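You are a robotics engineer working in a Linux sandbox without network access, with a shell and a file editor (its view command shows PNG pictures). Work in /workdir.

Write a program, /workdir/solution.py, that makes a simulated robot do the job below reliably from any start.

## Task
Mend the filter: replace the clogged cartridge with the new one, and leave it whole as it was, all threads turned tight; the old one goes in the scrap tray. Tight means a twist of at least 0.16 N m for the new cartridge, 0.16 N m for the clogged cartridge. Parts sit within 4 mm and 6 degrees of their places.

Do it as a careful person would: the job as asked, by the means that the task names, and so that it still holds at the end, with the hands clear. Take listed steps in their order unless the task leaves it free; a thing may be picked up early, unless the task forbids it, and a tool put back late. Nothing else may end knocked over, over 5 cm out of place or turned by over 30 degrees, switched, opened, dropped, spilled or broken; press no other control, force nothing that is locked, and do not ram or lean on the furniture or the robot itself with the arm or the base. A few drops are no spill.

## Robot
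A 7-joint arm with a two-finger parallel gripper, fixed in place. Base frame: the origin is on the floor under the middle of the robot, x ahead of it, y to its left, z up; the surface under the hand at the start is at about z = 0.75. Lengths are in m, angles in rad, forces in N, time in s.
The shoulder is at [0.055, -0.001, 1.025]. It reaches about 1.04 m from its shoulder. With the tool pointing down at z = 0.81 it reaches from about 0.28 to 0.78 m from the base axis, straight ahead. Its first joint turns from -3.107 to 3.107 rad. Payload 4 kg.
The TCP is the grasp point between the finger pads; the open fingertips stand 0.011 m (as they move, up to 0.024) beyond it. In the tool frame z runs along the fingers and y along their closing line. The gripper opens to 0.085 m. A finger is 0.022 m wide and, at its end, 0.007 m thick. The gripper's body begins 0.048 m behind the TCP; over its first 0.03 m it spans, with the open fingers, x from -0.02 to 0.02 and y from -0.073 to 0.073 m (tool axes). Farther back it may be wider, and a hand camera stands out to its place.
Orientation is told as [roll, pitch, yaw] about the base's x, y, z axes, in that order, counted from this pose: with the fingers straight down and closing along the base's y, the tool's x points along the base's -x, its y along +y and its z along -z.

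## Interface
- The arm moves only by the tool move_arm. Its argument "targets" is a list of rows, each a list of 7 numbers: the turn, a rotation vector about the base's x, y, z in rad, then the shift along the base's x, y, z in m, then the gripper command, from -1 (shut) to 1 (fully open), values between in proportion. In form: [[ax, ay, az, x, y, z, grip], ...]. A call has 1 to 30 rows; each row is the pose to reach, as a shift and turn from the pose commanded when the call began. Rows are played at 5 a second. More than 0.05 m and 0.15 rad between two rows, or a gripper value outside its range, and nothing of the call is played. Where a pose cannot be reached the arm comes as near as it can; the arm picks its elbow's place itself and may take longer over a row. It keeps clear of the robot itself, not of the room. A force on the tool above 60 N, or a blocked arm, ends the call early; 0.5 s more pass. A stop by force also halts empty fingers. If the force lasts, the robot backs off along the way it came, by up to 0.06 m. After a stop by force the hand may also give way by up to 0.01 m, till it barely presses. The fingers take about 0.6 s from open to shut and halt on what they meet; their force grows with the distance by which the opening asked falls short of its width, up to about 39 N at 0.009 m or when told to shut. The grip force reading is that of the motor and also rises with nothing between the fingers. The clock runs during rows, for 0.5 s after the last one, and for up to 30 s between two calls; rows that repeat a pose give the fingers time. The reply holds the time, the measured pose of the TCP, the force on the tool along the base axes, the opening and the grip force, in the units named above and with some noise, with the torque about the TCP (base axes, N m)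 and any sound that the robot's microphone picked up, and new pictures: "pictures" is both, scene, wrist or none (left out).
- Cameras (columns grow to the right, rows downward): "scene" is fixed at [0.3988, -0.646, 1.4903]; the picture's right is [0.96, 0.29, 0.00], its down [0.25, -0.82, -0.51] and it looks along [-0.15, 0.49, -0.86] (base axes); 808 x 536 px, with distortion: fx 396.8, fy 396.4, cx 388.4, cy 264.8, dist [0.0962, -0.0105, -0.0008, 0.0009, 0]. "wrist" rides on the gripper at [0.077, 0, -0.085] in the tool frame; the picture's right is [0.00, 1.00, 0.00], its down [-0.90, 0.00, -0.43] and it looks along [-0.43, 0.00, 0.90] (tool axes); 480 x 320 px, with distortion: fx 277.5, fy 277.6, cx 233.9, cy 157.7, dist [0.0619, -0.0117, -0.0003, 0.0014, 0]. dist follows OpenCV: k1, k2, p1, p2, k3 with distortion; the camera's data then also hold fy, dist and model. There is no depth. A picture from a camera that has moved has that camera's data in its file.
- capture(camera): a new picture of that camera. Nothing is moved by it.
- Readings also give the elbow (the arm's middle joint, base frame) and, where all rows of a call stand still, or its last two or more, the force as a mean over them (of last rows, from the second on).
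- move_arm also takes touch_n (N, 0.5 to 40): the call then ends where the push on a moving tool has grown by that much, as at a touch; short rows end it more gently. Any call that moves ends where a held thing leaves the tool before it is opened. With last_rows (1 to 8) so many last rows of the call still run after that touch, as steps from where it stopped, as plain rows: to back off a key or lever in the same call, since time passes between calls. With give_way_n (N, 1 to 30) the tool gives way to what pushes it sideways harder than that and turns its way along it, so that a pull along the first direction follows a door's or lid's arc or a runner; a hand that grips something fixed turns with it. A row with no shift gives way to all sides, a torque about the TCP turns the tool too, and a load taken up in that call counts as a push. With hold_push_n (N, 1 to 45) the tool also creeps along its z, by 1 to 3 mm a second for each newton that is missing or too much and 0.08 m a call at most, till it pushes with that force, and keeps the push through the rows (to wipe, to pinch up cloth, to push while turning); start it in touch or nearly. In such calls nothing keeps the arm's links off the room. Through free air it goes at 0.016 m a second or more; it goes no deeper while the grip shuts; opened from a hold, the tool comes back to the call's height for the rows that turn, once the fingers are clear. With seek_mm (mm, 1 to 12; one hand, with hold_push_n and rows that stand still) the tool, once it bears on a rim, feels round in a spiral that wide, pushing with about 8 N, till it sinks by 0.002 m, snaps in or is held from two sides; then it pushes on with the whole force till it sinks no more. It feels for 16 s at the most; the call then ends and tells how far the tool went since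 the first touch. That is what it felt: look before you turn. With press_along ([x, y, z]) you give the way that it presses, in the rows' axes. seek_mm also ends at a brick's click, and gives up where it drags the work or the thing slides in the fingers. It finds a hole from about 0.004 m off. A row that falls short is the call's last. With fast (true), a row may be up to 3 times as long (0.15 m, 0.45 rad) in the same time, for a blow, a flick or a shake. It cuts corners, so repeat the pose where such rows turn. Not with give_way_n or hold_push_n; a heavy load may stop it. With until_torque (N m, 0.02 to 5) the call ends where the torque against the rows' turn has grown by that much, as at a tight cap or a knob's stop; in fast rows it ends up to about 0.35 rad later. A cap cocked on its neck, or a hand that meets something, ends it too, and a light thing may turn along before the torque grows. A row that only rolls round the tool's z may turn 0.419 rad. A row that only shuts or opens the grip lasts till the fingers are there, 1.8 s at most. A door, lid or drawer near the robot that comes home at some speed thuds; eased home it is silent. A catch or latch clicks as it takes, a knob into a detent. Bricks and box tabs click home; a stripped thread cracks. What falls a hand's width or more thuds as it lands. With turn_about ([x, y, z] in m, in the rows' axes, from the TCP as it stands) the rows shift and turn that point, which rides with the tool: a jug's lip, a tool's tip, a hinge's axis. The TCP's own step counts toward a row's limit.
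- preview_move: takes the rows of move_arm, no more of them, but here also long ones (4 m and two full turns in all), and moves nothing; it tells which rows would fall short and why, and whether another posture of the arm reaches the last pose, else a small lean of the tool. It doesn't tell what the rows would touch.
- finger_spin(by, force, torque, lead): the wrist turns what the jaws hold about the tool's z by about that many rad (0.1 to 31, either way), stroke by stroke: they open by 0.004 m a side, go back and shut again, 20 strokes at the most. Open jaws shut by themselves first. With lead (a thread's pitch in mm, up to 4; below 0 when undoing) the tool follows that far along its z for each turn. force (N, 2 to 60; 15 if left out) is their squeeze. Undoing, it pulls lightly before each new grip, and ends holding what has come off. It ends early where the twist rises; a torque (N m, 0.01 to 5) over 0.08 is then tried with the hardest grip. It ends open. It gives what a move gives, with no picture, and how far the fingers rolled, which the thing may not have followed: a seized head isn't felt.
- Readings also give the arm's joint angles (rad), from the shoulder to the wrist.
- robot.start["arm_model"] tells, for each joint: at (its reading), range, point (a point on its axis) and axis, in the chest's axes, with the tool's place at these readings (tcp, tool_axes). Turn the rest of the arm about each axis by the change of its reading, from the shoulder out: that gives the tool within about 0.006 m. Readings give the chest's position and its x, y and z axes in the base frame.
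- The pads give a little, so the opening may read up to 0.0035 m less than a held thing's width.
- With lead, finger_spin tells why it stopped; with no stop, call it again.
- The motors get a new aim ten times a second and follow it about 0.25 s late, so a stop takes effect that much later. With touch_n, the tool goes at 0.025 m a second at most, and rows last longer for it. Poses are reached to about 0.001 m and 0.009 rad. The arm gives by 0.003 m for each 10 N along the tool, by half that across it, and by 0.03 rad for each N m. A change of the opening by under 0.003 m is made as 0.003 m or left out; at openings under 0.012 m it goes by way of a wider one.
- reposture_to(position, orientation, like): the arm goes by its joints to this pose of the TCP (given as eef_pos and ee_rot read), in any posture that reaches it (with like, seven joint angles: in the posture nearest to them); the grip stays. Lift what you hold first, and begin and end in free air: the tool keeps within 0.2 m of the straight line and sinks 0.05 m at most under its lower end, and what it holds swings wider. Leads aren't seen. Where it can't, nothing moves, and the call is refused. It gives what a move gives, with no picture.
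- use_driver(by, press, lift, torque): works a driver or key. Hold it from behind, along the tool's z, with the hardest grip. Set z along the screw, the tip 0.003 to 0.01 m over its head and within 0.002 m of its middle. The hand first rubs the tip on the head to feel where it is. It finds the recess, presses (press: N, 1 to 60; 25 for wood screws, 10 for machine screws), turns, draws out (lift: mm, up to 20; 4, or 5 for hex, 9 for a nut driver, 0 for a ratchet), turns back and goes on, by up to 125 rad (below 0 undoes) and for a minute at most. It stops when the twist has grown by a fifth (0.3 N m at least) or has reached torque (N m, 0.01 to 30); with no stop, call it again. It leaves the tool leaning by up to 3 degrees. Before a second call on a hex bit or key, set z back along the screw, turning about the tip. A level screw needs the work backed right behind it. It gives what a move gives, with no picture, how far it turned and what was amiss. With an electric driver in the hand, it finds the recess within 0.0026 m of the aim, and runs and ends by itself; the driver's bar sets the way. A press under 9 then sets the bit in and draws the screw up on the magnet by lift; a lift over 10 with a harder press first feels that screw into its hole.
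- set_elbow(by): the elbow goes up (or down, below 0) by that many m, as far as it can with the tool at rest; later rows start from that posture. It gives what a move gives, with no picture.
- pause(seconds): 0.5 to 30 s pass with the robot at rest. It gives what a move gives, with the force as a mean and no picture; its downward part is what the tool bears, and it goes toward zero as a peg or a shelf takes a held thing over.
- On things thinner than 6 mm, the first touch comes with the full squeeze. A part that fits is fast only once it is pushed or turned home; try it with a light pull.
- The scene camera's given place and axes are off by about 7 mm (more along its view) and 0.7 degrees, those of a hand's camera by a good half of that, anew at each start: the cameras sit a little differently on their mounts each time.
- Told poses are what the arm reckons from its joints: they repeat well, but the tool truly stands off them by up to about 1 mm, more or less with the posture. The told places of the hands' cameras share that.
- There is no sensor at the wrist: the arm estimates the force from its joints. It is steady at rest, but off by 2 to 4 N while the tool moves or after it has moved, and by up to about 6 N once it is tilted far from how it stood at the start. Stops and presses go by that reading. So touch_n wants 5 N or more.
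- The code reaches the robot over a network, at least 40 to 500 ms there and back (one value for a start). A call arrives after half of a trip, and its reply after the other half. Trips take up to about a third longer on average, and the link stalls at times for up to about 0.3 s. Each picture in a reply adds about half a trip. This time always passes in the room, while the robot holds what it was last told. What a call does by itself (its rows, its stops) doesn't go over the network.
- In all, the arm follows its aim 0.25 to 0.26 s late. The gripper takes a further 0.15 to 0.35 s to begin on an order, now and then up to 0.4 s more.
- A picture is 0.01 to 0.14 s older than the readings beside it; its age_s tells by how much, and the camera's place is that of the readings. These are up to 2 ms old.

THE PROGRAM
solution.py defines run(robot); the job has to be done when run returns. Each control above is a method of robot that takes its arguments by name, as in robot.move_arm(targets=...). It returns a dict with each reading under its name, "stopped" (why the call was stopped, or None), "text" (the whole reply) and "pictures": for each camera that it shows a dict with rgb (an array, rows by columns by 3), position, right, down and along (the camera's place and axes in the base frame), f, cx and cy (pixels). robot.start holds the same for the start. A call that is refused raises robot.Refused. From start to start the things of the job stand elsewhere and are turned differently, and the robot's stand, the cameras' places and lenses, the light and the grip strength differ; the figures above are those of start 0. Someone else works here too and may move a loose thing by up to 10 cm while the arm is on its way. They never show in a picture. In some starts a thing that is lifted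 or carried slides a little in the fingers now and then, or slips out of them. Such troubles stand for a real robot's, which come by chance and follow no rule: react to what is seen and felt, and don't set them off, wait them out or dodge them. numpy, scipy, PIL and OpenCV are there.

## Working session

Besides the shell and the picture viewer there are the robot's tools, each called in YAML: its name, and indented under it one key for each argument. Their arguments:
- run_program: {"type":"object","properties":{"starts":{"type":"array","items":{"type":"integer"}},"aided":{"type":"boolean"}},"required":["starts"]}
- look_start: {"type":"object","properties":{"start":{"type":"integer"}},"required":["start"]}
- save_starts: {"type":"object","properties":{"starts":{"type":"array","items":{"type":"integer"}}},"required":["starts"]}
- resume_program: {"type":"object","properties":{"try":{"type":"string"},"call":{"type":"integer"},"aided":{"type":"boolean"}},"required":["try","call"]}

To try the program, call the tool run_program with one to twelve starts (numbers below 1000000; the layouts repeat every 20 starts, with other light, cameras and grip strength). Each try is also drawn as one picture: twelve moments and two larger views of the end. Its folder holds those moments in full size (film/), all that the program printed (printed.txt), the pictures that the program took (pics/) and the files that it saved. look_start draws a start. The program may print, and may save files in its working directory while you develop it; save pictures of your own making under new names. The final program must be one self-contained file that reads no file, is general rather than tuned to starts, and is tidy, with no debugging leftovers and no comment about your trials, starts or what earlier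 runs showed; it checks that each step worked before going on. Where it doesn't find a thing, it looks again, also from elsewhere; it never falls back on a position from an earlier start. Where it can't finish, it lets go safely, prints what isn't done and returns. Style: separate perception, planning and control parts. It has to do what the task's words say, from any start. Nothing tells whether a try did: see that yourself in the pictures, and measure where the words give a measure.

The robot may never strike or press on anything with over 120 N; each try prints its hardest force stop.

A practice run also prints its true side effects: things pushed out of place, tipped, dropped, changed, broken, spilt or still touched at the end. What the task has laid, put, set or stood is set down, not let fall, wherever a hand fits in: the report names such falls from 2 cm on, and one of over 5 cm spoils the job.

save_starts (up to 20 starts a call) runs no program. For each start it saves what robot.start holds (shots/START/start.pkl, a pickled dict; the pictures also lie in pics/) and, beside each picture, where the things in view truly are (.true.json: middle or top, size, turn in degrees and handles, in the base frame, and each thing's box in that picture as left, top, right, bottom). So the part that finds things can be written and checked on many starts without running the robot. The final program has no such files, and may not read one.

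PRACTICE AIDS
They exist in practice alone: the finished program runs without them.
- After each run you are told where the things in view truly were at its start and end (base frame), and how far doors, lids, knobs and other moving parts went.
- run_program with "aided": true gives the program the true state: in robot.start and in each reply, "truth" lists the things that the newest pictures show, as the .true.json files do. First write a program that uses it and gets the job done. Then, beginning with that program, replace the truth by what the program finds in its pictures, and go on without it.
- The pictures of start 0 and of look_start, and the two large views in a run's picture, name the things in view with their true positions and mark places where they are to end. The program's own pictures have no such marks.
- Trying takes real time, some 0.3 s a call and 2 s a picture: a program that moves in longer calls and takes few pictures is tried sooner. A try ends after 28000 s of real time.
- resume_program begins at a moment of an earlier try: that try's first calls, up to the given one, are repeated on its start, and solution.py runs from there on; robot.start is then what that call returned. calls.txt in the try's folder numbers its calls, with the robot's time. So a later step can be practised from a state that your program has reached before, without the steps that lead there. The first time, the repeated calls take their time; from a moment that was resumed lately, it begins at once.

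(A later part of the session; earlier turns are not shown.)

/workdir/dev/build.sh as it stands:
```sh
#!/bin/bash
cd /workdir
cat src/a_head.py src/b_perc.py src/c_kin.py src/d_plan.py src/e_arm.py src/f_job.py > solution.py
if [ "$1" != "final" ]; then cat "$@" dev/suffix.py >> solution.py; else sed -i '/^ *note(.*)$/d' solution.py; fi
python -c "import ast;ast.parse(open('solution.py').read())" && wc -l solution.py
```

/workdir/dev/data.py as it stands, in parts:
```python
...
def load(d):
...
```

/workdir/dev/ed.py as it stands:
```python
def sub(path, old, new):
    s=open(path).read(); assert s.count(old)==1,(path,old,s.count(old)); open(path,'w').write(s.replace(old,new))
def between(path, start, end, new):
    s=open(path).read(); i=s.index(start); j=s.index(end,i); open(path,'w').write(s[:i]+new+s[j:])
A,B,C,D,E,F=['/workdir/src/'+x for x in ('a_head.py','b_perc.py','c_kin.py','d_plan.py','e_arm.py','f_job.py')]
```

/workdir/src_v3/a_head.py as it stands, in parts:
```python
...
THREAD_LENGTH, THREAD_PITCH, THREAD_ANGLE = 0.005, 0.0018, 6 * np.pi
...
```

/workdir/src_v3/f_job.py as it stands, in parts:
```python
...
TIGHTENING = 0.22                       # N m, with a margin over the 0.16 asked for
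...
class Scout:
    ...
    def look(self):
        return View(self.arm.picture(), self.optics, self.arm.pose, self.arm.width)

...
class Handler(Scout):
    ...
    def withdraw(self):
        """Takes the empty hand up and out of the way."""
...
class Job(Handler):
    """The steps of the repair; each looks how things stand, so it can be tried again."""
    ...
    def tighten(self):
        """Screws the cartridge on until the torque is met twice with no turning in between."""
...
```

```bash
cd /workdir && python dev/margins.py 047 2>&1 | tail -40; cat src/f_job.py
```

```text
round lid 24 0.38@047_352:11 0.49@047_353:11 0.65@047_355:11 0.66@047_358:11
calib 12 0.97@047_351:16 0.97@047_355:16 0.97@047_349:16 0.97@047_357:16
leaflet 12 0.70@047_357:16 0.72@047_353:16 0.74@047_355:16 0.75@047_350:16
tray 30 0.86@047_351:16 0.87@047_349:16 0.91@047_354:45 0.92@047_354:16
cartridge 86 0.89@047_354:37 0.92@047_314:40 0.93@047_314:37 1.22@047_357:88
-take 69 -1.09@047_353:143 -1.01@047_358:89 -0.97@047_353:38 -0.97@047_357:90
held 118 0.60@047_314:45 0.60@047_349:24 0.65@047_351:71 0.66@047_358:24
down 52 -6.22@047_358:29 -3.98@047_357:30 -2.37@047_353:30 -2.26@047_354:104
-down 52 -10.20@047_348:98 -2.10@047_350:30 -0.96@047_356:32 -0.79@047_356:125
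lid 40 1.03@047_348:148 1.05@047_355:151 1.06@047_348:55 1.07@047_314:135
round pot 51 0.78@047_354:111 0.78@047_354:138 0.79@047_354:140 0.79@047_354:77
stud score 12 0.76@047_354:121 0.96@047_352:106 0.97@047_357:94 0.99@047_355:113
stud support 12 1.00@047_314:113 1.00@047_348:114 1.00@047_349:92 1.00@047_350:94
stud tip 12 0.59@047_354:121 0.90@047_357:94 0.98@047_351:91 0.99@047_352:106
stud touch z 12 -1.10@047_358:135 -1.00@047_349:96 -0.90@047_348:118 -0.90@047_352:110
-stud touch z 12 -14.90@047_353:98 -0.70@047_356:99 -0.20@047_314:117 0.40@047_350:98
wound 12 18.50@047_352:117 18.50@047_355:124 18.50@047_356:106 18.60@047_314:124
-final 12 -1.84@047_355:168 -1.14@047_357:129 -1.06@047_314:147 -0.92@047_348:148
elbow 9 0.00@047_348:25 0.00@047_348:90 0.00@047_349:32 0.00@047_350:25
TROUBLE 5 0.00@047_348:26 0.00@047_353:125 0.00@047_355:140 0.00@047_355:90
seek 1 0.00@047_353:100
regrip 1 0.00@047_353:104

# Stances of the camera: bearing from the pot, distance from the shoulder, lean and height.
OVERVIEWS = ((0.0, 0.40, 0.05), (0.38, 0.52, -0.05), (0.0, 0.55, -0.3), (-0.45, 0.55, -0.15))
LOW_VIEWS = ((-0.7, 0.42, -0.15, 1.17), (-0.25, 0.42, -0.3, 1.17), (0.25, 0.42, -0.3, 1.17),
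             (0.7, 0.42, -0.15, 1.17))
LABELS = {"lid": "the lid", "new": "the new cartridge", "old": "the clogged cartridge"}
WIDTHS = {"lid": KNOB_WIDTH, "new": 2 * BODY_RADIUS, "old": 2 * BODY_RADIUS}
TIGHTENING = 0.22                       # N m, with a margin over the 0.16 asked for
OVER_RIM = RIM_Z + 0.022                # a load's lowest point when it passes over the pot
EARLY_TOUCH = 0.018                     # how much sooner than reckoned a load may bear


def overview(direction, aside=0.0, radius=0.40, lean=0.05, height=1.33):
    eye = at_height(SHOULDER + radius * bearing(direction + aside), height)
    return within_reach(camera_pose(eye, direction + aside + np.pi, lean - CAMERA_SLANT))


def need(found, complaint):
    if found is None:
        raise Trouble(complaint)
    return found


@dataclass
class Load:
    """What the fingers hold: its name in the layout and its pose in the tool frame."""
    name: str
    held: Pose

    @property
    def shape(self):
        if self.name == "lid":
            return LID_SHAPE
        cap, body = cartridge_shape(MATERIALS[self.name])
        return [body] if standing_tilt(self.held) < 0.4 else [cap, body]

    @property
    def balls(self):
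        return lid_balls(self.held) if self.name == "lid" else cartridge_balls(self.held)

    def lowest(self, tool):
        pieces = [(None, ring(0.08, 0.0))] if self.name == "lid" else cartridge_shape(NEW)
        return min(tool.compose(self.held).place(corners)[:, 2].min() for _, corners in pieces)


class Scout:
    """Moves the hand about the table and keeps track of where things are."""

    def __init__(self, robot):
        self.arm, self.scene = Arm(robot), robot.start["pictures"]["scene"]
        self.optics, self.layout = Optics(np.zeros(6)), Layout()
        self.load = None
        self.sightings = {name: [] for name in LABELS}      # the views that last showed it

    def way_to(self, goal):
        arm = self.arm
        balls = np.vstack([hand_balls(arm.width)] + ([self.load.balls] if self.load else []))
        lowest = TABLE_Z if self.load else TABLE_Z + CARTRIDGE_LENGTH + 0.04
        return plan_transit(self.layout, arm.pose, goal, balls, arm.roll, lowest)

    def restore_posture(self):
        """Brings back the posture that the plans reckon with, if the arm has left it."""
        arm = self.arm
        if arm.wrist_is_flipped:
            high = overview(azimuth(arm.pose.p), radius=0.5)
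            arm.follow([within_reach(Pose(at_height(arm.pose.p, high.p[2]), arm.pose.R))], 0.02)
            if arm.pose.p[2] < RIM_Z + 0.22:
                raise Trouble("the arm cannot rise to turn its wrist over")
            arm.reposture(high)
            note('flip', arm.reading['joint angles'])
        arm.raise_elbow()

    def travel(self, *goals):
        """Goes to the first of the goals to which there is a way, and gives its number."""
        self.restore_posture()
        for index, goal in enumerate(goals):
            way = self.way_to(goal)
            if way:
                self.arm.move(way, 0.02 if self.load else 0.035)
                return index
        raise Trouble("there is no clear way for the arm")

    def hover(self, point, heading):
        self.travel(within_reach(Pose(point, tool_axes(heading))))

    def rise(self, by):
        if by > 0.002:
            self.arm.move([within_reach(self.arm.pose.shifted(UP * by), 0.0)], 0.015)

    def look(self):
        return View(self.arm.picture(), self.optics, self.arm.pose, self.arm.width)

    def look_around(self, stances=OVERVIEWS):
        views = []
        for stance in stances:
            self.travel(overview(azimuth(self.layout.pot.p), *stance))
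            views.append(self.look())
        return views

    def find_filter(self):
        """The rough place of the lid on the filter."""
        arm = self.arm
        guess, _ = guess_disc([View(self.scene, Optics(np.zeros(6)))], LID_ON_Z + LID_EDGE,
                              arm.pose.p, 0.7)
        sweep = azimuth(arm.pose.p) + np.array([0.0, 0.7, -0.7, 1.4, -1.4])
        for direction in ([azimuth(guess.p)] if guess else []) + list(sweep):
            stance = overview(direction, 0.0, 0.49, -0.05)
            arm.reposture(stance)
            arm.move([stance])
            lid = find_round([self.look()], LID_ON_SHAPE, LID_ON_Z,
                             SHOULDER + 0.53 * bearing(direction), 0.4, freedoms=SHIFT)
            if lid:
                return lid
        raise Trouble("the filter is nowhere to be seen")

    def look_from(self, pose):
        """Looks from a pose high over everything, to which the way needs no map."""
        self.arm.move(route(self.arm.pose, pose, self.arm.roll))
        return self.look()

    def survey(self):
        """Calibrates the hand camera on the lid and maps the table."""
        self.optics = Optics(np.zeros(6))
        lid = self.find_filter()
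        direction = azimuth(lid.p)
        views = [self.look_from(overview(direction, *stance)) for stance in OVERVIEWS]
        lid = need(find_round(views, LID_ON_SHAPE, LID_ON_Z, lid.p, 0.1, least=0.15),
                   "the lid is not to be seen")
        close_ups = [self.look_from(within_reach(looking_at(lid.p + UP * LID_DOME, 0.21, heading)))
                     for heading in direction + np.pi + np.array([1.6, -1.6])]
        lid, support = calibrate(views + close_ups, lid)
        note('calib', support, self.optics.mount, lid=lid)
        if support < 0.7:
            raise Trouble("the views of the lid do not agree")
        pot = upright(lid.p)
        leaflet = find_leaflet(views, pot)
        things = [np.vstack([lid.place(LID_SHAPE[0][1]), pot.place(ring(0.08, 0.0))])]
        things += [leaflet.place(LEAFLET_SHAPE[0][1])] if leaflet else []
        self.layout = Layout(find_table(views, pot, things), pot, lid, leaflet=leaflet)
        self.spot_tray(views)
        self.spot("new", views)
        self.locate_tray()

    def spot_tray(self, views):
        """Notes where the views show the tray, and that the table reaches under it."""
        layout, tray = self.layout, find_tray(views, self.layout)
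        if tray:
            layout.tray = tray
            layout.table = polygon(np.vstack([layout.table,
                                              tray.place(rectangle(TRAY_HALF / 2, 0.0))[:, :2]]))
        return tray

    def locate_tray(self):
        return need(self.layout.tray or self.spot_tray(self.look_around())
                    or self.spot_tray(self.look_around(LOW_VIEWS)), "the tray is not to be seen")

    def spot(self, name, views):
        """Notes where the views show the lid or a cartridge; None if they do not.

        Earlier views are added for a part that one view cannot place.
        """
        prior = getattr(self.layout, name)
        if prior and (leans(prior) or name != "lid" and self.layout.in_pot(prior.p)):
            views = views + self.sightings[name][:len(OVERVIEWS)]
        found = (find_lid(views, self.layout.pot, prior) if name == "lid"
                 else find_cartridge(views, name, self.layout))
        self.sightings[name] = views
        setattr(self.layout, name, found)
        return found

    def locate(self, name):
        """Where the lid or a cartridge is; if that is not known, it is sought from many sides."""
        layout = self.layout
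        part = getattr(layout, name)
        if part is None:
            views = self.look_around()
            self.spot_tray(views)
            part = self.spot(name, views)
            if name != "lid" and layout.lid_is_aside and (part is None or layout.in_pot(part.p)):
                part = self.spot(name, [self.look_into_pot(roll) for roll in (-1.5, 1.5)])
        return need(part or self.spot(name, self.look_around(LOW_VIEWS)),
                    f"{LABELS[name]} is not to be seen")

    def look_into_pot(self, roll=0.0):
        """Measures anew where the open pot stands, and gives the view into it."""
        layout = self.layout
        for _ in range(3):
            expected = layout.pot
            self.hover(at_height(expected.p, RIM_Z + 0.115), azimuth(expected.p) + np.pi + roll)
            view = self.look()
            layout.pot = need(find_round([view], POT_SHAPE, TABLE_Z, expected.p, 0.13),
                              "the pot is not to be seen")
            if apart(layout.pot.p, expected.p) < 0.01:
                return view
        raise Trouble("the pot is never where it was seen")

    def on_stud(self, name):
        view = self.look_into_pot()
        return find_on_stud(view, name, self.layout.pot)


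class Handler(Scout):
    """Takes things and sets them down."""

    def __init__(self, robot):
        super().__init__(robot)
        self.failed_grasps = []
        self.lid_heading = 0.0
        self.lost_load = False          # whether the last trouble was a part that fell

    @property
    def is_loaded(self):
        return bool(self.load) and self.arm.holds(WIDTHS[self.load.name])

    def check_load(self):
        """Looks how the load sits in the fingers, and gives the view past it."""
        if not self.is_loaded:
            raise Slip(f"{LABELS[self.load.name]} has left the fingers")
        view = self.look()
        self.load.held = find_held(view, self.load.shape, self.load.held) or self.load.held
        view.hide(self.arm.pose.compose(self.load.held).place(
            np.vstack([ring(CAP_RADIUS + 0.004, z) for z in (-0.005, CARTRIDGE_LENGTH)])))
        return view

    def take(self, name, grasp):
        arm = self.arm
        self.failed_grasps.append(grasp.tool)
        setattr(self.layout, name, None)
        arm.move([grasp.tool.advanced(-0.04)], 0.015)
        left = arm.feel_towards(grasp.tool, touch=8.0)
        note('take', left)
        if left > 0.005:
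            raise Trouble("something is in the way of the fingers")
        arm.set_opening(0.0)
        if not arm.holds(WIDTHS[name]):
            raise Trouble(f"the fingers did not close on {LABELS[name]}")
        self.failed_grasps.pop()
        self.load = Load(name, grasp.held)

    def lift(self):
        """Lifts the load off what it rests on, and right out of the pot if it is in there."""
        arm, load, layout = self.arm, self.load, self.layout
        if load.name == "lid" or not layout.in_pot(arm.pose.p):
            height = 0.025 if load.name == "lid" else 0.015
            arm.move([plan_lift(layout, arm.pose, load.balls, height)], 0.015)
        elif arm.is_anchored():
            self.load = None
            raise Trouble(f"{LABELS[load.name]} is stuck in the pot")
        else:
            inward = at_height(layout.pot.p - middle_of(arm.pose.compose(load.held)), 0.0)
            arm.move([arm.pose.shifted(0.3 * inward + 0.015 * UP)], 0.01)
            self.rise(OVER_RIM - load.lowest(arm.pose))

    def roll_clear(self, name, tool, shift):
        """Rolls a lying cartridge a little way under the fingertips."""
        arm, cartridge = self.arm, getattr(self.layout, name)
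        arm.set_opening(ROLLING_OPENING)
        self.travel(tool.advanced(-0.05))
        setattr(self.layout, name, None)
        left = arm.feel_towards(tool.advanced(0.01), 0.01)
        note('roll', left)
        if not 0.002 < left < 0.018:
            raise Trouble(f"{LABELS[name]} is not felt where it was seen")
        arm.follow([arm.pose.shifted(2 * shift)], 0.003, hold_push_n=8)
        arm.move([arm.pose.advanced(-0.05)], 0.005)
        setattr(self.layout, name, cartridge.shifted(shift))

    def choose_grasp(self, name):
        """Gives a part's pose and its best grasp; a cartridge that is hemmed in is rolled clear."""
        for rolls_left in (3, 2, 1, 0):
            part, around = self.locate(name), replace(self.layout, **{name: None})
            grasp = (plan_lid_grasp(around, part, self.lid_heading) if name == "lid"
                     else plan_cartridge_grasp(around, part, self.failed_grasps))
            hemmed_in = name != "lid" and (grasp is None or grasp.cost > 12)
            stroke = hemmed_in and rolls_left and plan_roll(around, part)
            if not stroke:
                break
            self.roll_clear(name, *stroke)
            self.spot(name, [self.look()])
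        if grasp is None:
            setattr(self.layout, name, None)
            raise Trouble(f"there is no way to grasp {LABELS[name]}")
        return part, grasp

    def pick_up(self, name):
        """Takes the lid or a cartridge from wherever it is, after a close look at it."""
        for looks in range(1, 6):
            planned, grasp = self.choose_grasp(name)
            note('grasp', grasp.cost, np.degrees(standing_tilt(grasp.held)), grasp.opening)
            self.arm.set_opening(grasp.opening)
            self.travel(within_reach(grasp.tool.advanced(-0.09 if name == "lid" else -0.075), 0.0))
            seen = self.spot(name, [self.look()])
            if not seen:
                self.failed_grasps.append(grasp.tool)
                continue
            aligned = Pose(seen.p, turn(np.cross(planned.R[:, 2], seen.R[:, 2])) @ planned.R)
            tool = aligned.compose(planned.inverse()).compose(grasp.tool)
            if max(np.linalg.norm(tool.p - grasp.tool.p),
                   np.linalg.norm(seen.R[:, 2] - planned.R[:, 2]) / 12) < 0.004 + 0.002 * looks:
                self.take(name, replace(grasp, tool=tool))
                self.lift()
                return
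        raise Trouble(f"{LABELS[name]} is never where it was seen")

    def lower_onto(self, z, tolerance):
        """Lowers the load until it bears, which has to be about at height z, and lets go."""
        arm, load, beyond = self.arm, self.load, 0.02
        goal = arm.pose.shifted(-UP * (load.lowest(arm.pose) - z + beyond))
        left = arm.feel_towards(goal, beyond)
        note('down', left - beyond)
        if left < 0.002 or not self.is_loaded:
            raise Trouble(f"{LABELS[load.name]} found nothing to bear on")
        if left > beyond + tolerance:
            self.layout.taken += (arm.pose.place(load.held.p),)
            raise Trouble(f"something lies where {LABELS[load.name]} was to go")
        setattr(self.layout, load.name, settled(arm.pose.compose(load.held), z))
        self.load = None
        arm.set_opening(0.072)
        arm.move([within_reach(arm.pose.advanced(-0.06), 0.0)], 0.015)

    def set_down(self, goals, z=TABLE_Z, tolerance=EARLY_TOUCH):
        """Sets the load down at the first of the tool poses to which there is a way."""
        goals, planned = [goal.shifted(UP * 0.03) for goal in goals], self.load.held
        goal = goals[self.travel(*goals)]
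        self.check_load()
        corrected = goal.compose(planned).compose(self.load.held.inverse())
        if np.linalg.norm(turn_between(goal.R, corrected.R)) < 0.06:
            corrected = goal.shifted(goal.R @ (planned.p - self.load.held.p))
        self.arm.move([within_reach(corrected, 0.0)], 0.01)
        self.lower_onto(z, tolerance)

    def set_upright(self, foot, tolerance=EARLY_TOUCH):
        goals = plan_upright(self.layout, self.arm.pose, self.load.held, foot)
        self.set_down(goals, foot[2], tolerance)

    def put_aside(self):
        """Sets the load on a free part of the table, upright if that can be done.

        If a cartridge keeps bearing too soon it hangs lower than it looks, so more is allowed.
        """
        self.check_load()
        held, here = self.load.held, self.arm.pose.p
        if self.load.name == "lid":
            place = need(plan_lid_place(self.layout), "there is no room for the lid")
            self.set_upright(place.p, tolerance=0.008)
            return
        goals = []
        if standing_tilt(held) < MAX_STANDING_TILT + 0.05:
            goals = plan_stand(self.layout, held, here)
        self.set_down(goals or plan_lay(self.layout, held, here),
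                      tolerance=EARLY_TOUCH * (1 + len(self.layout.taken)))

    def take_to_stand(self, name, tilt):
        """Takes a cartridge, anew if need be, so that the tool tilts no more when it stands."""
        for _ in range(5):
            self.pick_up(name)
            if standing_tilt(self.load.held) < tilt:
                return
            self.put_aside()
        raise Trouble(f"{LABELS[name]} could not be got upright")

    def withdraw(self):
        """Takes the empty hand up and out of the way."""
        arm, self.load = self.arm, None
        if arm.width > 0.02:
            arm.set_opening(min(max(arm.width + 0.015, 0.066), MAX_OPENING))
        arm.follow([within_reach(arm.pose.advanced(-0.05), 0.0)], 0.015)
        self.rise(RIM_Z + 0.08 - arm.pose.p[2])
        arm.set_opening(MAX_OPENING)

    def recover(self):
        """Frees the hand after trouble, letting nothing fall."""
        self.lost_load = bool(self.load) and not self.is_loaded
        if self.is_loaded:
            self.lift()
            self.put_aside()
        else:
            self.withdraw()

    def give_up(self):
        """Puts a load that is still in the hand straight down, and withdraws."""
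        arm = self.arm
        if self.is_loaded:
            arm.feel_towards(Pose(at_height(arm.pose.p, TABLE_Z), arm.pose.R))
        self.withdraw()


class Job(Handler):
    """The steps of the repair; each looks how things stand, so it can be tried again."""

    def __init__(self, robot):
        super().__init__(robot)
        self.wound = THREAD_ANGLE       # how far the cartridge on the stud is screwed on

    def stand_new_up(self):
        for _ in range(5):
            if stands(self.locate("new")):
                return
            self.pick_up("new")
            self.put_aside()
        raise Trouble("the new cartridge could not be got upright")

    def open_filter(self):
        layout = self.layout
        lid = self.locate("lid")
        if not layout.lid_is_aside:
            place = need(plan_lid_place(layout), "there is no room for the lid")
            knobs = [at_height(layout.pot.p, LID_ON_Z), lid.p, place.p] + UP * KNOB_GRIP
            self.lid_heading = plan_heading(replace(layout, lid=None), knobs,
                                            hand_balls(MAX_OPENING))
            self.pick_up("lid")
            self.put_aside()

    def loosen(self, held):
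        """Turns a cartridge that has wedged on the stud, pressing so that the pot stays put."""
        self.arm.press(20)
        self.arm.turn_pressing(held, 1.5, 20)
        self.arm.press(1)
        note('loosen', self.arm.pose.p, self.arm.reading['force'])

    def unscrew(self, name, cartridge):
        """Undoes a cartridge, in short strokes near the thread's end, and lifts it out."""
        arm = self.arm
        self.take(name, top_grasp(cartridge, TOP_GRIP, swing_and_heading(arm.pose.R)[1]))
        load, self.load = self.load, None
        if self.wound == 0.0 and arm.is_anchored():
            self.loosen(load.held)
        for _ in range(20):
            if not arm.holds(WIDTHS[name]):
                raise Trouble(f"the fingers have lost {LABELS[name]}")
            if not arm.is_anchored():
                self.load, self.wound = load, 0.0
                self.rise(OVER_RIM + 0.004 - load.lowest(arm.pose))
                return
            self.wound += arm.spin(-float(np.clip(self.wound - 2.5, 1.1, 8.2)))[0]
            arm.set_opening(0.0)
        raise Trouble(f"{LABELS[name]} does not come off")

    def remove_old(self):
        layout = self.layout
        self.arm.set_opening(MAX_OPENING)
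        self.locate_tray()
        old = self.on_stud("old")
        if old:
            self.unscrew("old", old)
        elif layout.rests_in_tray(self.locate("old")) and not self.lost_load:
            return
        else:
            self.take_to_stand("old", MAX_STANDING_TILT + 0.05)
        self.put_in_tray()

    def hover_over_tray(self, roll=0.0):
        point = self.layout.tray.p + UP * (TRAY_FLOOR + TOP_GRIP)
        self.hover(point + UP * 0.09, plan_heading(self.layout, [point], hand_balls(0.072), roll))

    def put_in_tray(self):
        layout = self.layout
        for roll in (0.0, 1.4, -1.4, 0.0):
            expected = layout.tray
            self.hover_over_tray(roll)
            if self.spot_tray([self.check_load()]) and apart(layout.tray.p, expected.p) < 0.02:
                break
        else:
            self.put_aside()
            layout.tray = None
            raise Trouble("the tray is not where it was seen")
        self.set_upright(layout.tray.p + UP * TRAY_FLOOR)
        self.hover_over_tray()
        old = self.spot("old", [self.look()])
        if not (old and layout.rests_in_tray(old)):
            raise Trouble("the clogged cartridge is not seen in the tray")

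    def over_stud(self, height):
        """The tool pose that has the held cartridge that far above the thread's start."""
        foot = self.arm.pose.compose(self.load.held)
        R = righted(foot).R if tilt_of(foot) > 0.04 else foot.R
        point = at_height(self.layout.pot.p, SEAT_Z + THREAD_LENGTH + height)
        return Pose(point, R).compose(self.load.held.inverse())

    def lower_over_stud(self):
        """Brings the held cartridge down until its thread bears on that of the stud."""
        arm, layout = self.arm, self.layout
        for _ in range(3):
            expected = layout.pot
            heading = azimuth(expected.p) + np.pi + 1.8
            beside = expected.p + 0.035 * bearing(heading)
            self.hover(at_height(beside, OVER_RIM + TOP_GRIP), heading)
            layout.pot = need(find_stud([self.check_load()], expected.p, 0.12),
                              "the stud is not to be seen")
            if apart(layout.pot.p, expected.p) < 0.02:
                break
        arm.move([within_reach(self.over_stud(OVER_RIM - SEAT_Z - THREAD_LENGTH), 0.0),
                  self.over_stud(0.07), self.over_stud(0.025)], 0.015)
        self.check_load()
        arm.move([self.over_stud(0.02)], 0.005)
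        goal = self.over_stud(0.0)
        arm.feel_towards(goal.shifted(-UP * 0.008), 0.014)
        note('stud touch', arm.pose.p - goal.p)
        arm.press(6)
        if arm.pose.p[2] - goal.p[2] > 0.003:
            arm.play([arm.pose] * 3, hold_push_n=8, seek_mm=7)
            note('seek', arm.pose.p - goal.p, arm.reading['stopped'])

    def start_thread(self):
        """Turns the cartridge half a turn without letting go, and tries whether it holds."""
        arm, held = self.arm, self.load.held
        for _ in range(2):
            arm.turn_pressing(held, -1.8, 6)
        if not (self.is_loaded and arm.is_anchored()):
            raise Trouble("the new cartridge does not take on its thread")
        self.load, self.wound = None, 3.6
        straight = Pose(at_height(self.layout.pot.p, SEAT_Z + THREAD_LENGTH + TOP_GRIP),
                        tool_axes(swing_and_heading(arm.pose.R)[1]))
        if not arm.is_at(straight, 0.004):
            note('regrip', arm.pose.p - straight.p)
            arm.set_opening(0.072)
            arm.move([straight], 0.005)

    def tighten(self):
        """Screws the cartridge on until the torque is met twice with no turning in between."""
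        for _ in range(8):
            rolled, stop = self.arm.spin(20.0, torque=TIGHTENING)
            self.wound += rolled
            if "torque" in stop and rolled < 0.1:
                note('wound', self.wound)
                if self.wound < THREAD_ANGLE - 2.5:
                    raise Trouble("the new cartridge jams before it is home")
                return
        raise Trouble("the new cartridge does not turn tight")

    def fit_new(self):
        self.arm.set_opening(MAX_OPENING)
        new = self.on_stud("new")
        if new:
            self.unscrew("new", new)
        else:
            self.take_to_stand("new", TOP_GRIP_TILT)
        self.lower_over_stud()
        self.start_thread()
        self.tighten()
        self.withdraw()
        need(self.on_stud("new"), "the new cartridge is not seen on the stud")

    def close_filter(self):
        layout = self.layout
        self.open_filter()
        self.look_into_pot()
        self.pick_up("lid")
        self.set_upright(at_height(layout.pot.p, LID_ON_Z), tolerance=0.005)
        self.rise(0.03)
        lid = need(self.spot("lid", [self.look()]), "the lid is not seen on the pot")
        note('final', lid.p - layout.pot.p)
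        if apart(lid.p, layout.pot.p) > 0.003 or not stands(lid):
            raise Trouble("the lid does not sit in the middle")


def attempt(job, step, errors):
    """Runs a step, freeing the hand and trying again after trouble.

    Gives None when the step is done, else the trouble that has come too often.
    """
    troubles = []
    while True:
        try:
            if troubles:
                job.recover()
            step()
            return None
        except errors as trouble:
            note('TROUBLE', trouble, print('TROUBLE', CALLS[0], trouble) or '')
            troubles.append(str(trouble))
            patience = 10 if isinstance(trouble, Slip) else 4
            if troubles.count(str(trouble)) == patience or len(troubles) == 16:
                return trouble


def run(robot):
    job = Job(robot)
    errors = (Trouble, robot.Refused, ValueError, cv2.error)    # the last two: a fit that fails
    steps = [("find the parts", job.survey),
             ("stand the new cartridge up", job.stand_new_up),
             ("take the lid off", job.open_filter),
             ("put the clogged cartridge in the scrap tray", job.remove_old),
             ("screw the new cartridge on tight", job.fit_new),
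             ("put the lid back", job.close_filter)]
    for index, (_, step) in enumerate(steps):
        trouble = attempt(job, step, errors)
        if trouble:
            for clear_up in (job.recover, job.give_up):
                with suppress(*errors):
                    clear_up()
                    break
            print(f"Not done: {'; '.join(name for name, _ in steps[index:])} ({trouble}).")
            return
    print("Done.")
```

```bash
cd /workdir && cat src/e_arm.py; cat dev/lg.py
```

```text
# =============================================================================
# Control
# =============================================================================

class Trouble(Exception):
    """A step did not go as planned."""


class Slip(Trouble):
    """What the fingers held has left them."""


def in_steps(start, poses, step):
    """The way through the poses, in steps short enough for one row each."""
    rows = []
    for pose in poses:
        shift, spin = pose.p - start.p, turn_between(start.R, pose.R)
        count = int(max(np.linalg.norm(shift) / step, np.linalg.norm(spin) / 0.135)) + 1
        rows += [start.moved(np.append(shift, spin) * (i + 1) / count) for i in range(count)]
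        start = pose
    return rows


class Arm:
    """The robot's controls in terms of poses and openings."""

    def __init__(self, robot):
        self.robot, self.reading = robot, robot.start
        self.asked = MAX_OPENING

    @property
    def pose(self):
        R = Rotation.from_euler("xyz", self.reading["ee_rot"]).as_matrix() @ TOOL_DOWN
        return Pose(np.array(self.reading["eef_pos"], float), R)

    @property
    def width(self):
        return self.reading["grip_width"]

    @property
    def roll(self):
        return self.reading["joint angles"][6]

    @property
    def wrist_is_flipped(self):
        return self.reading["joint angles"][5] < 0.0

    def is_at(self, pose, near=0.003):
        here = self.pose
        return (np.linalg.norm(here.p - pose.p) < near
                and np.linalg.norm(turn_between(here.R, pose.R)) < 10 * near)

    def holds(self, width):
        return self.asked == 0.0 and width - 0.005 < self.width < width + 0.007

    def rows(self, poses):
        start, grip = self.pose, 2 * self.asked / MAX_OPENING - 1
        return np.array([[*turn_between(start.R, pose.R), *(pose.p - start.p), grip]
                         for pose in poses]).tolist()

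    def play(self, poses, **options):
        """Plays one call's rows; gives the reason if it did not end as it should."""
        width = self.width
        self.reading = self.robot.move_arm(targets=self.rows(poses), **options)
        stop = self.reading["stopped"] or "out of reach" * ("out of reach" in self.reading["text"])
        if self.asked == 0.0 and (self.width < width - 0.008 or "left the tool" in stop):
            self.asked = self.width
            raise Slip("a part has slipped out of the fingers")
        return stop

    def follow(self, poses, step=0.035, **options):
        """Runs through the poses; gives the reason if the arm stopped on the way."""
        while poses:
            rows = in_steps(self.pose, poses, step)
            turns = [np.linalg.norm(turn_between(self.pose.R, row.R)) for row in rows[:28]]
            count = next((i for i, angle in enumerate(turns) if angle > 2.8), len(turns))
            stop = self.play(rows[:count] + [rows[count - 1]] * 2, **options)
            if stop:
                return stop
            poses = rows[count:]
        return None

    def move(self, poses, step=0.035):
        stop = self.follow(poses, step)
        if not stop and not self.is_at(poses[-1]):
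            stop = self.follow(poses[-1:], 0.01)
        if stop or not self.is_at(poses[-1], 0.006):
            raise Trouble(f"the arm did not get where it was sent ({stop or 'out of reach'})")

    def feel_towards(self, goal, expected=0.0, touch=6.0):
        """Moves straight at the goal until it touches; gives the distance left.

        A touch that comes sooner than expected is felt for again, to rule out a false one.
        """
        left = np.linalg.norm(goal.p - self.pose.p)
        for _ in range(4):
            stop = self.follow([goal], 0.004, touch_n=touch)
            before, left = left, np.linalg.norm(goal.p - self.pose.p)
            if not stop or left < expected + 0.003 or before - left < 0.002:
                break
        return left

    def set_opening(self, opening):
        self.asked = opening
        self.reading = self.robot.move_arm(targets=self.rows([self.pose] * 3))

    def reposture(self, pose):
        self.reading = self.robot.reposture_to(
            position=pose.p.tolist(),
            orientation=Rotation.from_matrix(pose.R @ TOOL_DOWN).as_euler("xyz").tolist(),
            like=arm_posture(pose.p, pose.R)[3].tolist())

    def raise_elbow(self):
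        """Brings the elbow back up if it has swung out while the hand turned."""
        if abs(self.reading["joint angles"][2]) > 0.8:
            self.reading = self.robot.set_elbow(by=0.3)
            note('elbow', self.reading["joint angles"], self.reading["stopped"])

    def spin(self, by, **options):
        """Turns what the fingers hold along its thread; gives the angle and why it ended early."""
        lead = np.sign(by) * 1000 * THREAD_PITCH
        self.reading = self.robot.finger_spin(by=by, force=30, lead=lead, **options)
        self.asked = 0.0 if self.width < 2 * BODY_RADIUS + 0.003 else min(self.width, MAX_OPENING)
        note('spin', self.reading['fingers rolled'], self.reading['stopped'], self.pose.p)
        return self.reading["fingers rolled"], self.reading["stopped"] or ""

    def turn_pressing(self, held, by, push):
        """Turns the held part about the vertical through its foot while pressing it down."""
        foot = self.pose.compose(held)
        self.follow([Pose(foot.p, turn(UP * angle) @ foot.R).compose(held.inverse())
                     for angle in np.linspace(0.0, by, 7)[1:]], hold_push_n=push)

    def press(self, push):
        self.play([self.pose] * 6, hold_push_n=push)

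    def is_anchored(self):
        """Pulls lightly on what the fingers hold; it stays lifted if it is free."""
        start = self.pose
        self.follow([start.shifted(UP * 0.012)], 0.002, touch_n=7)
        anchored = self.pose.p[2] - start.p[2] < 0.004
        note('pull', anchored, self.pose.p - start.p, self.reading['force'])
        if anchored and not self.is_at(start, 0.001):
            self.follow([start], 0.002)
        return anchored

    def picture(self):
        return self.robot.capture(camera="wrist")["pictures"]["wrist"]

import pickle,sys,numpy as np
L=pickle.load(open(sys.argv[1]+'/log2.pkl','rb'))
a=int(sys.argv[2]) if len(sys.argv)>2 else 0; b=int(sys.argv[3]) if len(sys.argv)>3 else 10**6
names=sys.argv[4:]
for i,(tag,name,kw,r) in list(enumerate(L))[a:b]:
    keys=['time','eef_pos','ee_rot','force','torque','grip_width','grip_force','stopped']
    skip={'joint angles','elbow','chest position','chest axes','text','truth','pictures','wrist','scene','taken','arm_model','mean force',"joints allow a turn about the tool's z of"}
    print(i,'/'.join(tag.split('/')[-3:]),name if name!='move_arm' else len(kw['targets']),' '.join(f'{k}={str(v)[:70]}' for k,v in r.items() if k not in skip and v is not None and not k.startswith('stopped in')).replace(', ',',').replace('eef_pos','p').replace('ee_rot','r').replace('grip_','g').replace('force','f').replace('torque','t'))
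    for t in r.get('truth',[]) or []:
        if any(n in t['name'] for n in names) and 'centre' in t: print('        ',t['name'],t['centre'],t['yaw'],t['tilt'],t['foot_top_z'])
```

```bash
cd /workdir && for d in 047_start354 047_start358 047_start314 047_start350; do echo $d; python - $d <<'E'
import pickle,sys
L=pickle.load(open('runs/'+sys.argv[1]+'/log2.pkl','rb'))
last=None
for i,(tag,name,kw,r) in enumerate(L):
    if name=='finger_spin': print(i,tag.split('/')[-2:],round(kw['by'],1),r['fingers rolled'],r['stopped'],r['torque'],r['force'])
    for t in r.get('truth') or []:
        if t['name']=='clay filter pot' and 'yaw' in t and t['yaw']!=last: last=t['yaw']; print('   pot',i,last,t['centre'])
E
done
```

```text
047_start354
   pot 0 -81.0 [0.546, 0.413, 0.82]
82 ['unscrew', 'spin'] -8.2 -8.203 None [0.08, 0.32, -0.03] [2.0, -1.0, 1.0]
85 ['unscrew', 'spin'] -8.1 -8.151 None [0.22, 0.25, 0.04] [0.9, -1.3, 0.6]
88 ['unscrew', 'spin'] -1.1 -1.1 None [0.15, 0.27, 0.05] [1.5, -1.3, -1.2]
91 ['unscrew', 'spin'] -1.1 -1.1 None [0.19, 0.47, 0.04] [2.1, -0.9, 0.0]
94 ['unscrew', 'spin'] -1.1 -1.1 None [0.21, 0.23, 0.0] [1.5, -1.2, 0.3]
130 ['tighten', 'spin'] 20.0 13.788 None [0.22, 0.19, 0.01] [1.2, -1.7, 0.2]
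131 ['tighten', 'spin'] 20.0 1.239 the twist at the wrist rose to the torque asked for [0.22, 0.42, -0.14] [2.5, -1.6, 0.3]
   pot 131 -88.0 [0.544, 0.413, 0.82]
132 ['tighten', 'spin'] 20.0 0.0 the twist at the wrist rose to the torque asked for [0.19, 0.28, -0.02] [1.6, -1.7, 0.8]
   pot 132 -90.0 [0.544, 0.413, 0.82]
047_start358
   pot 0 -158.0 [0.41, -0.504, 0.82]
92 ['unscrew', 'spin'] -8.2 -8.203 None [-0.52, 0.04, -0.17] [1.4, 2.9, 0.8]
95 ['unscrew', 'spin'] -8.1 -8.151 None [-0.72, -0.03, -0.02] [1.4, 2.5, -0.4]
98 ['unscrew', 'spin'] -1.1 -1.1 None [-0.48, 0.06, -0.07] [1.3, 1.9, 0.3]
101 ['unscrew', 'spin'] -1.1 -1.1 None [-0.36, 0.45, 0.04] [3.9, 1.6, 0.7]
104 ['unscrew', 'spin'] -1.1 -1.1 None [-0.43, 0.22, 0.0] [2.5, 2.4, 1.4]
140 ['tighten', 'spin'] 20.0 13.963 None [-0.69, 0.3, -0.04] [3.1, 3.4, 1.4]
141 ['tighten', 'spin'] 20.0 1.239 the twist at the wrist rose to the torque asked for [-0.71, 0.18, -0.22] [2.0, 3.0, 1.2]
   pot 141 -165.0 [0.41, -0.503, 0.82]
142 ['tighten', 'spin'] 20.0 0.0 the twist at the wrist rose to the torque asked for [-0.24, 0.11, -0.2] [1.0, 1.2, 1.8]
047_start314
   pot 0 -81.0 [0.546, 0.413, 0.82]
74 ['unscrew', 'spin'] -8.2 -8.203 None [0.12, 0.16, -0.05] [1.0, 0.2, 1.4]
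77 ['unscrew', 'spin'] -8.1 -8.151 None [-0.03, 0.15, 0.26] [-0.9, 1.2, 2.0]
80 ['unscrew', 'spin'] -1.1 -1.1 None [0.17, 0.32, 0.08] [1.3, 0.5, 0.6]
83 ['unscrew', 'spin'] -1.1 -1.1 None [0.05, 0.05, -0.18] [0.6, 0.8, 1.9]
86 ['unscrew', 'spin'] -1.1 -1.1 None [0.17, 0.14, 0.05] [-0.3, -0.7, 1.7]
122 ['tighten', 'spin'] 20.0 13.788 None [-0.12, 0.09, 0.04] [0.2, 0.5, 0.5]
123 ['tighten', 'spin'] 20.0 1.239 the twist at the wrist rose to the torque asked for [0.42, 0.3, 0.05] [0.3, -0.3, 0.6]
   pot 123 -85.0 [0.545, 0.413, 0.82]
124 ['tighten', 'spin'] 20.0 0.0 the twist at the wrist rose to the torque asked for [0.2, 0.32, 0.07] [1.4, -0.2, 1.7]
   pot 124 -86.0 [0.545, 0.413, 0.82]
047_start350
   pot 0 -169.0 [0.351, -0.305, 0.82]
54 ['unscrew', 'spin'] -8.2 -8.203 None [-0.18, -0.2, -0.14] [-0.9, 1.1, 0.5]
57 ['unscrew', 'spin'] -8.1 -8.151 None [-0.26, 0.08, -0.05] [0.2, 1.9, -1.6]
60 ['unscrew', 'spin'] -1.1 -1.1 None [0.02, 0.04, -0.05] [0.6, 0.2, -1.1]
63 ['unscrew', 'spin'] -1.1 -1.1 None [0.18, 0.0, 0.01] [0.7, -0.8, -2.0]
66 ['unscrew', 'spin'] -1.1 -1.1 None [0.01, 0.1, -0.04] [1.0, -0.1, 0.0]
103 ['tighten', 'spin'] 20.0 14.486 None [-0.1, 0.22, 0.0] [2.0, 1.4, 0.3]
104 ['tighten', 'spin'] 20.0 0.541 the twist at the wrist rose to the torque asked for [-0.13, -0.09, 0.01] [0.0, 0.2, -1.1]
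105 ['tighten', 'spin'] 20.0 0.0 the twist at the wrist rose to the torque asked for [-0.01, 0.1, 0.07] [0.7, 0.2, -0.9]
```

```bash
cd /workdir && cat > dev/t45.py <<'E'
import pickle,sys,glob,collections,multiprocessing as mp
def one(f):
    L=pickle.load(open(f,'rb')); y=[]; sp=[]; before=None
    for i,(tag,name,kw,r) in enumerate(L):
        if name=='finger_spin' and 'tighten' in tag:
            sp.append(round(r['fingers rolled'],2))
            if before is None and y: before=y[-1]
        for t in r.get('truth') or []:
            if t['name']=='clay filter pot' and 'yaw' in t: y.append(t['yaw'])
    if not sp or not y or before is None: return None
    return f[5:-9],round((y[-1]-y[0]+180)%360-180),round((y[-1]-before+180)%360-180),sp
with mp.Pool() as p: R=[r for r in p.map(one,sorted(f for a in sys.argv[1:] for f in glob.glob('runs/'+a+'*/log2.pkl'))) if r]
G=collections.defaultdict(list)
for r in R: G[int(r[0].split('start')[1])%20].append(r)
for k in sorted(G): print(k,' '.join(f'{r[1]}/{r[2]}:{r[3][-2] if len(r[3])>1 else r[3]}' for r in G[k]))
print(sorted(round(sum(r[3])+3.6,1) for r in R))
E
python dev/t45.py 03 04; cat dev/mkresume.py
```

```text
0 0/0:0.72 0/0:0.72 0/-1:0.73
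1 -18/-18:1.24 -8/-8:1.22 -11/-11:1.24
2 57/0:0.73 0/0:0.73 0/0:0.73
3 0/0:0.73 0/0:0.73 0/0:0.72
4 0/0:0.72 0/0:0.73
5 0/0:0.73 0/0:0.73 0/0:0.72 0/0:0.72
6 0/0:0.72 0/0:0.72
7 -7/-7:1.24 -9/-9:1.24
8 0/0:0.54 0/0:0.54 0/0:0.54
9 0/0:0.72 -1/-1:0.72 0/0:0.72
10 0/0:0.54 0/0:0.54 0/0:0.56 0/0:0.54
11 -1/-1:0.54 0/0:0.54 0/0:0.54
12 0/0:0.73 -1/-1:0.73 0/0:0.73 -4/-4:1.24 0/0:0.73
13 0/0:0.72 -1/-1:0.72 -1/-1:4.28
14 -3/-3:1.24 -7/-7:1.24 -3/-3:1.24 -4/-4:1.24 -1/0:1.24 -5/-5:1.24 -9/-9:1.24
15 0/0:0.73 1/0:0.72 0/0:0.72 0/0:0.72
16 0/0:0.73 -1/-1:0.73 0/0:0.72 0/0:0.73
17 0/0:0.38 -1/0:0.54 0/1:0.54 0/0:0.54 0/0:0.56 0/0:0.54
18 -11/-11:1.24 -9/-9:1.24 -8/-8:1.24 -7/-7:1.24
19 0/0:0.56 0/0:0.72 0/0:0.73
[18.5, 18.5, 18.5, 18.5, 18.5, 18.5, 18.5, 18.5, 18.5, 18.5, 18.5, 18.5, 18.5, 18.5, 18.5, 18.5, 18.5, 18.5, 18.5, 18.5, 18.5, 18.5, 18.5, 18.5, 18.5, 18.5, 18.5, 18.5, 18.5, 18.6, 18.6, 18.6, 18.6, 18.6, 18.6, 18.6, 18.6, 18.6, 18.6, 18.6, 18.6, 18.6, 18.6, 18.6, 18.6, 18.6, 18.7, 18.7, 18.7, 18.7, 18.7, 18.7, 18.7, 18.7, 18.7, 18.7, 18.7, 18.7, 18.7, 18.7, 18.8, 18.8, 18.8, 18.8, 18.8, 18.8, 18.8, 18.8, 18.8, 18.8, 22.0]
# mkresume.py RUNDIR CALL FIRSTSTEP : dev suffix that restores the survey's state from a log
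import sys,base64
exec(open('/workdir/dev/pt.py').read())
L=load2(sys.argv[1]); call=int(sys.argv[2]); op=calib(L)
S=[(r,T) for tag,r,T in L if (tag.endswith('survey') or 'look_from' in tag) and r['pictures']]
V=[mkview(r,op) for r,_ in S[:4]]; T=L[call][2]
pot=upright(T['clay filter pot']['centre']); lid0=upright(pot.p,LID_ON_Z)
leaf=find_leaflet(V,pot)
things=[np.vstack([lid0.place(LID_SHAPE[0][1]), pot.place(ring(0.08, 0.0))])]+([leaf.place(LEAFLET_SHAPE[0][1])] if leaf else [])
t=T['clay filter lid']; lid=upright(t['centre'],t['foot_top_z'][0]) if t['tilt']<3 else None
t=T['new cartridge']; new=upright(t['centre']) if t['tilt']<3 and apart(t['centre'],pot.p)>0.1 else None
tray=find_tray(V,Layout(find_table(V,pot,things),pot,leaflet=leaf))
P=lambda p: p and (p.p,p.R)
st=dict(mount=op.mount,hue=op.balance,table=find_table(V,pot,things),poses=dict(pot=P(pot),lid=P(lid),tray=P(tray),leaflet=P(leaf),new=P(new)))
open('/workdir/dev/_res.py','w').write('''

import pickle, base64
def run(robot):
    st = pickle.loads(base64.b64decode(%r))
    robot.start = dict(robot.start, pictures={'scene': None})
    job, errors = Job(robot), (Trouble, robot.Refused)
    job.arm.set_opening(MAX_OPENING)
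    job.optics = Optics(st['mount'], st['hue'])
    job.layout = Layout(st['table'], **{k: v and Pose(*v) for k, v in st['poses'].items()})
    job.lid_heading = azimuth(job.layout.pot.p) + np.pi
    job.recover()
    for step in %r:
        t = attempt(job, getattr(job, step), errors)
        if t: print('Not done', step, t); return
    print('Done.')
''' % (base64.b64encode(pickle.dumps(st)).decode(), sys.argv[3].split(',')))
```

```bash
cd /workdir && python - <<'E'
exec(open('/workdir/dev/ed.py').read())
sub(F,'''        """Screws the cartridge on until the torque is met twice with no turning in between."""
        for _ in range(8):
            rolled, stop = self.arm.spin(20.0, torque=TIGHTENING)
''','''        """Screws the cartridge on until the torque is met with no more turning.

        Near the seat the strokes are short, so that the pot is not swung along.
        """
        for _ in range(24):
            stroke = float(np.clip(abs(THREAD_ANGLE - self.wound) - 1.0, 0.2, 14.0))
            rolled, stop = self.arm.spin(stroke, torque=TIGHTENING)
''')
E
cat > dev/_res.py <<'E'


def run(robot):
    robot.start = dict(robot.start, pictures={'scene': None})
    job = Job(robot); job.wound = 3.6; job.arm.asked = 0.0
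    sp = job.arm.spin
    def spin(by, **k):
        r = sp(by, **k); print(round(by,2), r, job.arm.reading['torque'], job.arm.reading['time']); return r
    job.arm.spin = spin
    job.tighten(); job.withdraw(); job.look()
E
dev/build.sh dev/_res.py; python dev/lg.py runs/047_start354 127 131 | cut -c1-200; python dev/lg.py runs/047_start358 137 141 | cut -c1-200; sed -n 128,133p runs/047_start354/calls.txt | cut -c1-150
```

```text
2163 solution.py
127 fit_new/start_thread/turn_pressing 20 time=435.5 p=[0.5457,0.4128,0.8619] r=[0.0,0.009,-2.435] f=[3.3,0.9,4.0] t=[0.06,0.34,0.07] gwidth=0.0488 gf=35.6
128 fit_new/start_thread/turn_pressing 20 time=440.3 p=[0.5458,0.4131,0.8614] r=[-0.002,0.003,2.043] f=[4.2,-1.2,3.7] t=[-0.09,0.47,0.14] gwidth=0.0488 gf=35.1
129 fit_new/start_thread/is_anchored 9 stopped=stopped in row 6: the f on the tool changed by as much as was aske time=442.4 p=[0.5452,0.4127,0.8616] r=[-0.002,0.006,2.045] f=[2.9,-2.0,-0.5] t=[-0.01,
130 fit_new/tighten/spin finger_spin time=505.4 p=[0.5452,0.4125,0.8585] r=[0.014,0.007,0.833] f=[1.2,-1.7,0.2] t=[0.22,0.19,0.01] gwidth=0.0733 gf=0.2 fingers rolled=13.788 strokes=5
137 fit_new/start_thread/turn_pressing 20 time=431.9 p=[0.4104,-0.5038,0.865] r=[0.0,0.0,2.182] f=[-1.4,1.3,5.6] t=[-0.43,0.11,0.04] gwidth=0.0492 gf=20.1
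138 fit_new/start_thread/turn_pressing 20 time=436.5 p=[0.4096,-0.504,0.8644] r=[0.0,-0.002,0.386] f=[-1.0,2.5,5.2] t=[-0.37,0.35,-0.15] gwidth=0.0492 gf=19.6
139 fit_new/start_thread/is_anchored 9 stopped=stopped in row 5: the f on the tool changed by as much as was aske time=438.2 p=[0.4096,-0.504,0.8644] r=[0.0,-0.002,0.388] f=[-1.3,2.9,-2.1] t=[-0.36,0.
140 fit_new/tighten/spin finger_spin time=501.3 p=[0.4101,-0.5035,0.86] r=[-0.005,-0.005,-1.018] f=[3.1,3.4,1.4] t=[-0.69,0.3,-0.04] gwidth=0.0737 gf=0.2 fingers rolled=13.963 strokes=5
128 440.3 s move_arm
129 442.4 s move_arm
130 505.4 s finger_spin
131 531.2 s finger_spin
132 544.3 s finger_spin
133 546.1 s move_arm
```

resume_program:
  try: "047_start354"
  call: 129
  aided: true

```text
start 354: the program ran to its end; ended at 570 s after 12 calls; force stops 0; side effects: none; picture: runs/048_start354/film.png
truly, at the start (base frame, m): clay filter pot middle [0.546, 0.413, 0.82], turned -81.0 degrees; clay filter lid middle [0.546, 0.413, 0.908], turned -81.0 degrees; new cartridge middle [0.879, 0.306, 0.776], turned -25.0 degrees; scrap tray top [0.696, 0.177, 0.754], turned -140.0 degrees
truly, at the end (base frame, m): clay filter pot middle [0.545, 0.413, 0.82], turned -81.0 degrees; clay filter lid middle [0.326, 0.454, 0.776], turned -81.0 degrees; new cartridge middle [0.545, 0.413, 0.825], turned 110.0 degrees; scrap tray middle [0.696, 0.178, 0.767], turned -140.0 degrees; leaflet middle [0.822, 0.645, 0.883], turned -41.0 degrees
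14.0 (13.788, '') [0.21, 0.36, -0.04] 506.0
0.46 (0.454, '') [0.08, 0.3, -0.08] 519.6
0.2 (0.209, '') [0.15, 0.2, -0.03] 525.0
0.2 (0.209, '') [0.12, 0.2, 0.04] 530.4
0.2 (0.209, '') [0.13, 0.24, 0.04] 543.5
0.2 (0.209, '') [0.11, 0.16, 0.03] 548.9
0.2 (0.017, 'the twist at the wrist rose to the torque asked for') [0.22, 0.37, -0.07] 561.6
```

resume_program:
  try: "047_start358"
  call: 139
  aided: true

```text
start 358: the program ran to its end; ended at 559 s after 11 calls; force stops 0; side effects: none; picture: runs/049_start358/film.png
truly, at the start (base frame, m): clay filter pot middle [0.41, -0.504, 0.82], turned -158.0 degrees; clay filter lid middle [0.41, -0.504, 0.908], turned -158.0 degrees; new cartridge middle [0.314, -0.759, 0.776], turned 9.0 degrees; scrap tray top [0.195, -0.635, 0.754], turned -150.0 degrees
truly, at the end (base frame, m): clay filter pot middle [0.41, -0.503, 0.82], turned -158.0 degrees; clay filter lid middle [0.49, -0.294, 0.776], turned -158.0 degrees; new cartridge middle [0.41, -0.503, 0.825], turned 145.0 degrees; clogged cartridge middle [0.198, -0.635, 0.807], turned 41.0 degrees; scrap tray middle [0.195, -0.635, 0.767], turned -150.0 degrees; leaflet middle [0.61, -0.744, 0.883], turned -126.0 degrees
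14.0 (13.963, '') [-0.49, 0.08, -0.06] 501.9
0.29 (0.279, '') [-0.24, 0.21, -0.07] 514.4
0.2 (0.209, '') [-0.27, -0.03, -0.12] 519.7
0.2 (0.209, '') [-0.24, -0.27, -0.25] 525.3
0.2 (0.209, '') [-0.31, -0.07, 0.06] 531.2
0.2 (0.017, 'the twist at the wrist rose to the torque asked for') [-0.22, 0.06, -0.12] 552.2
```

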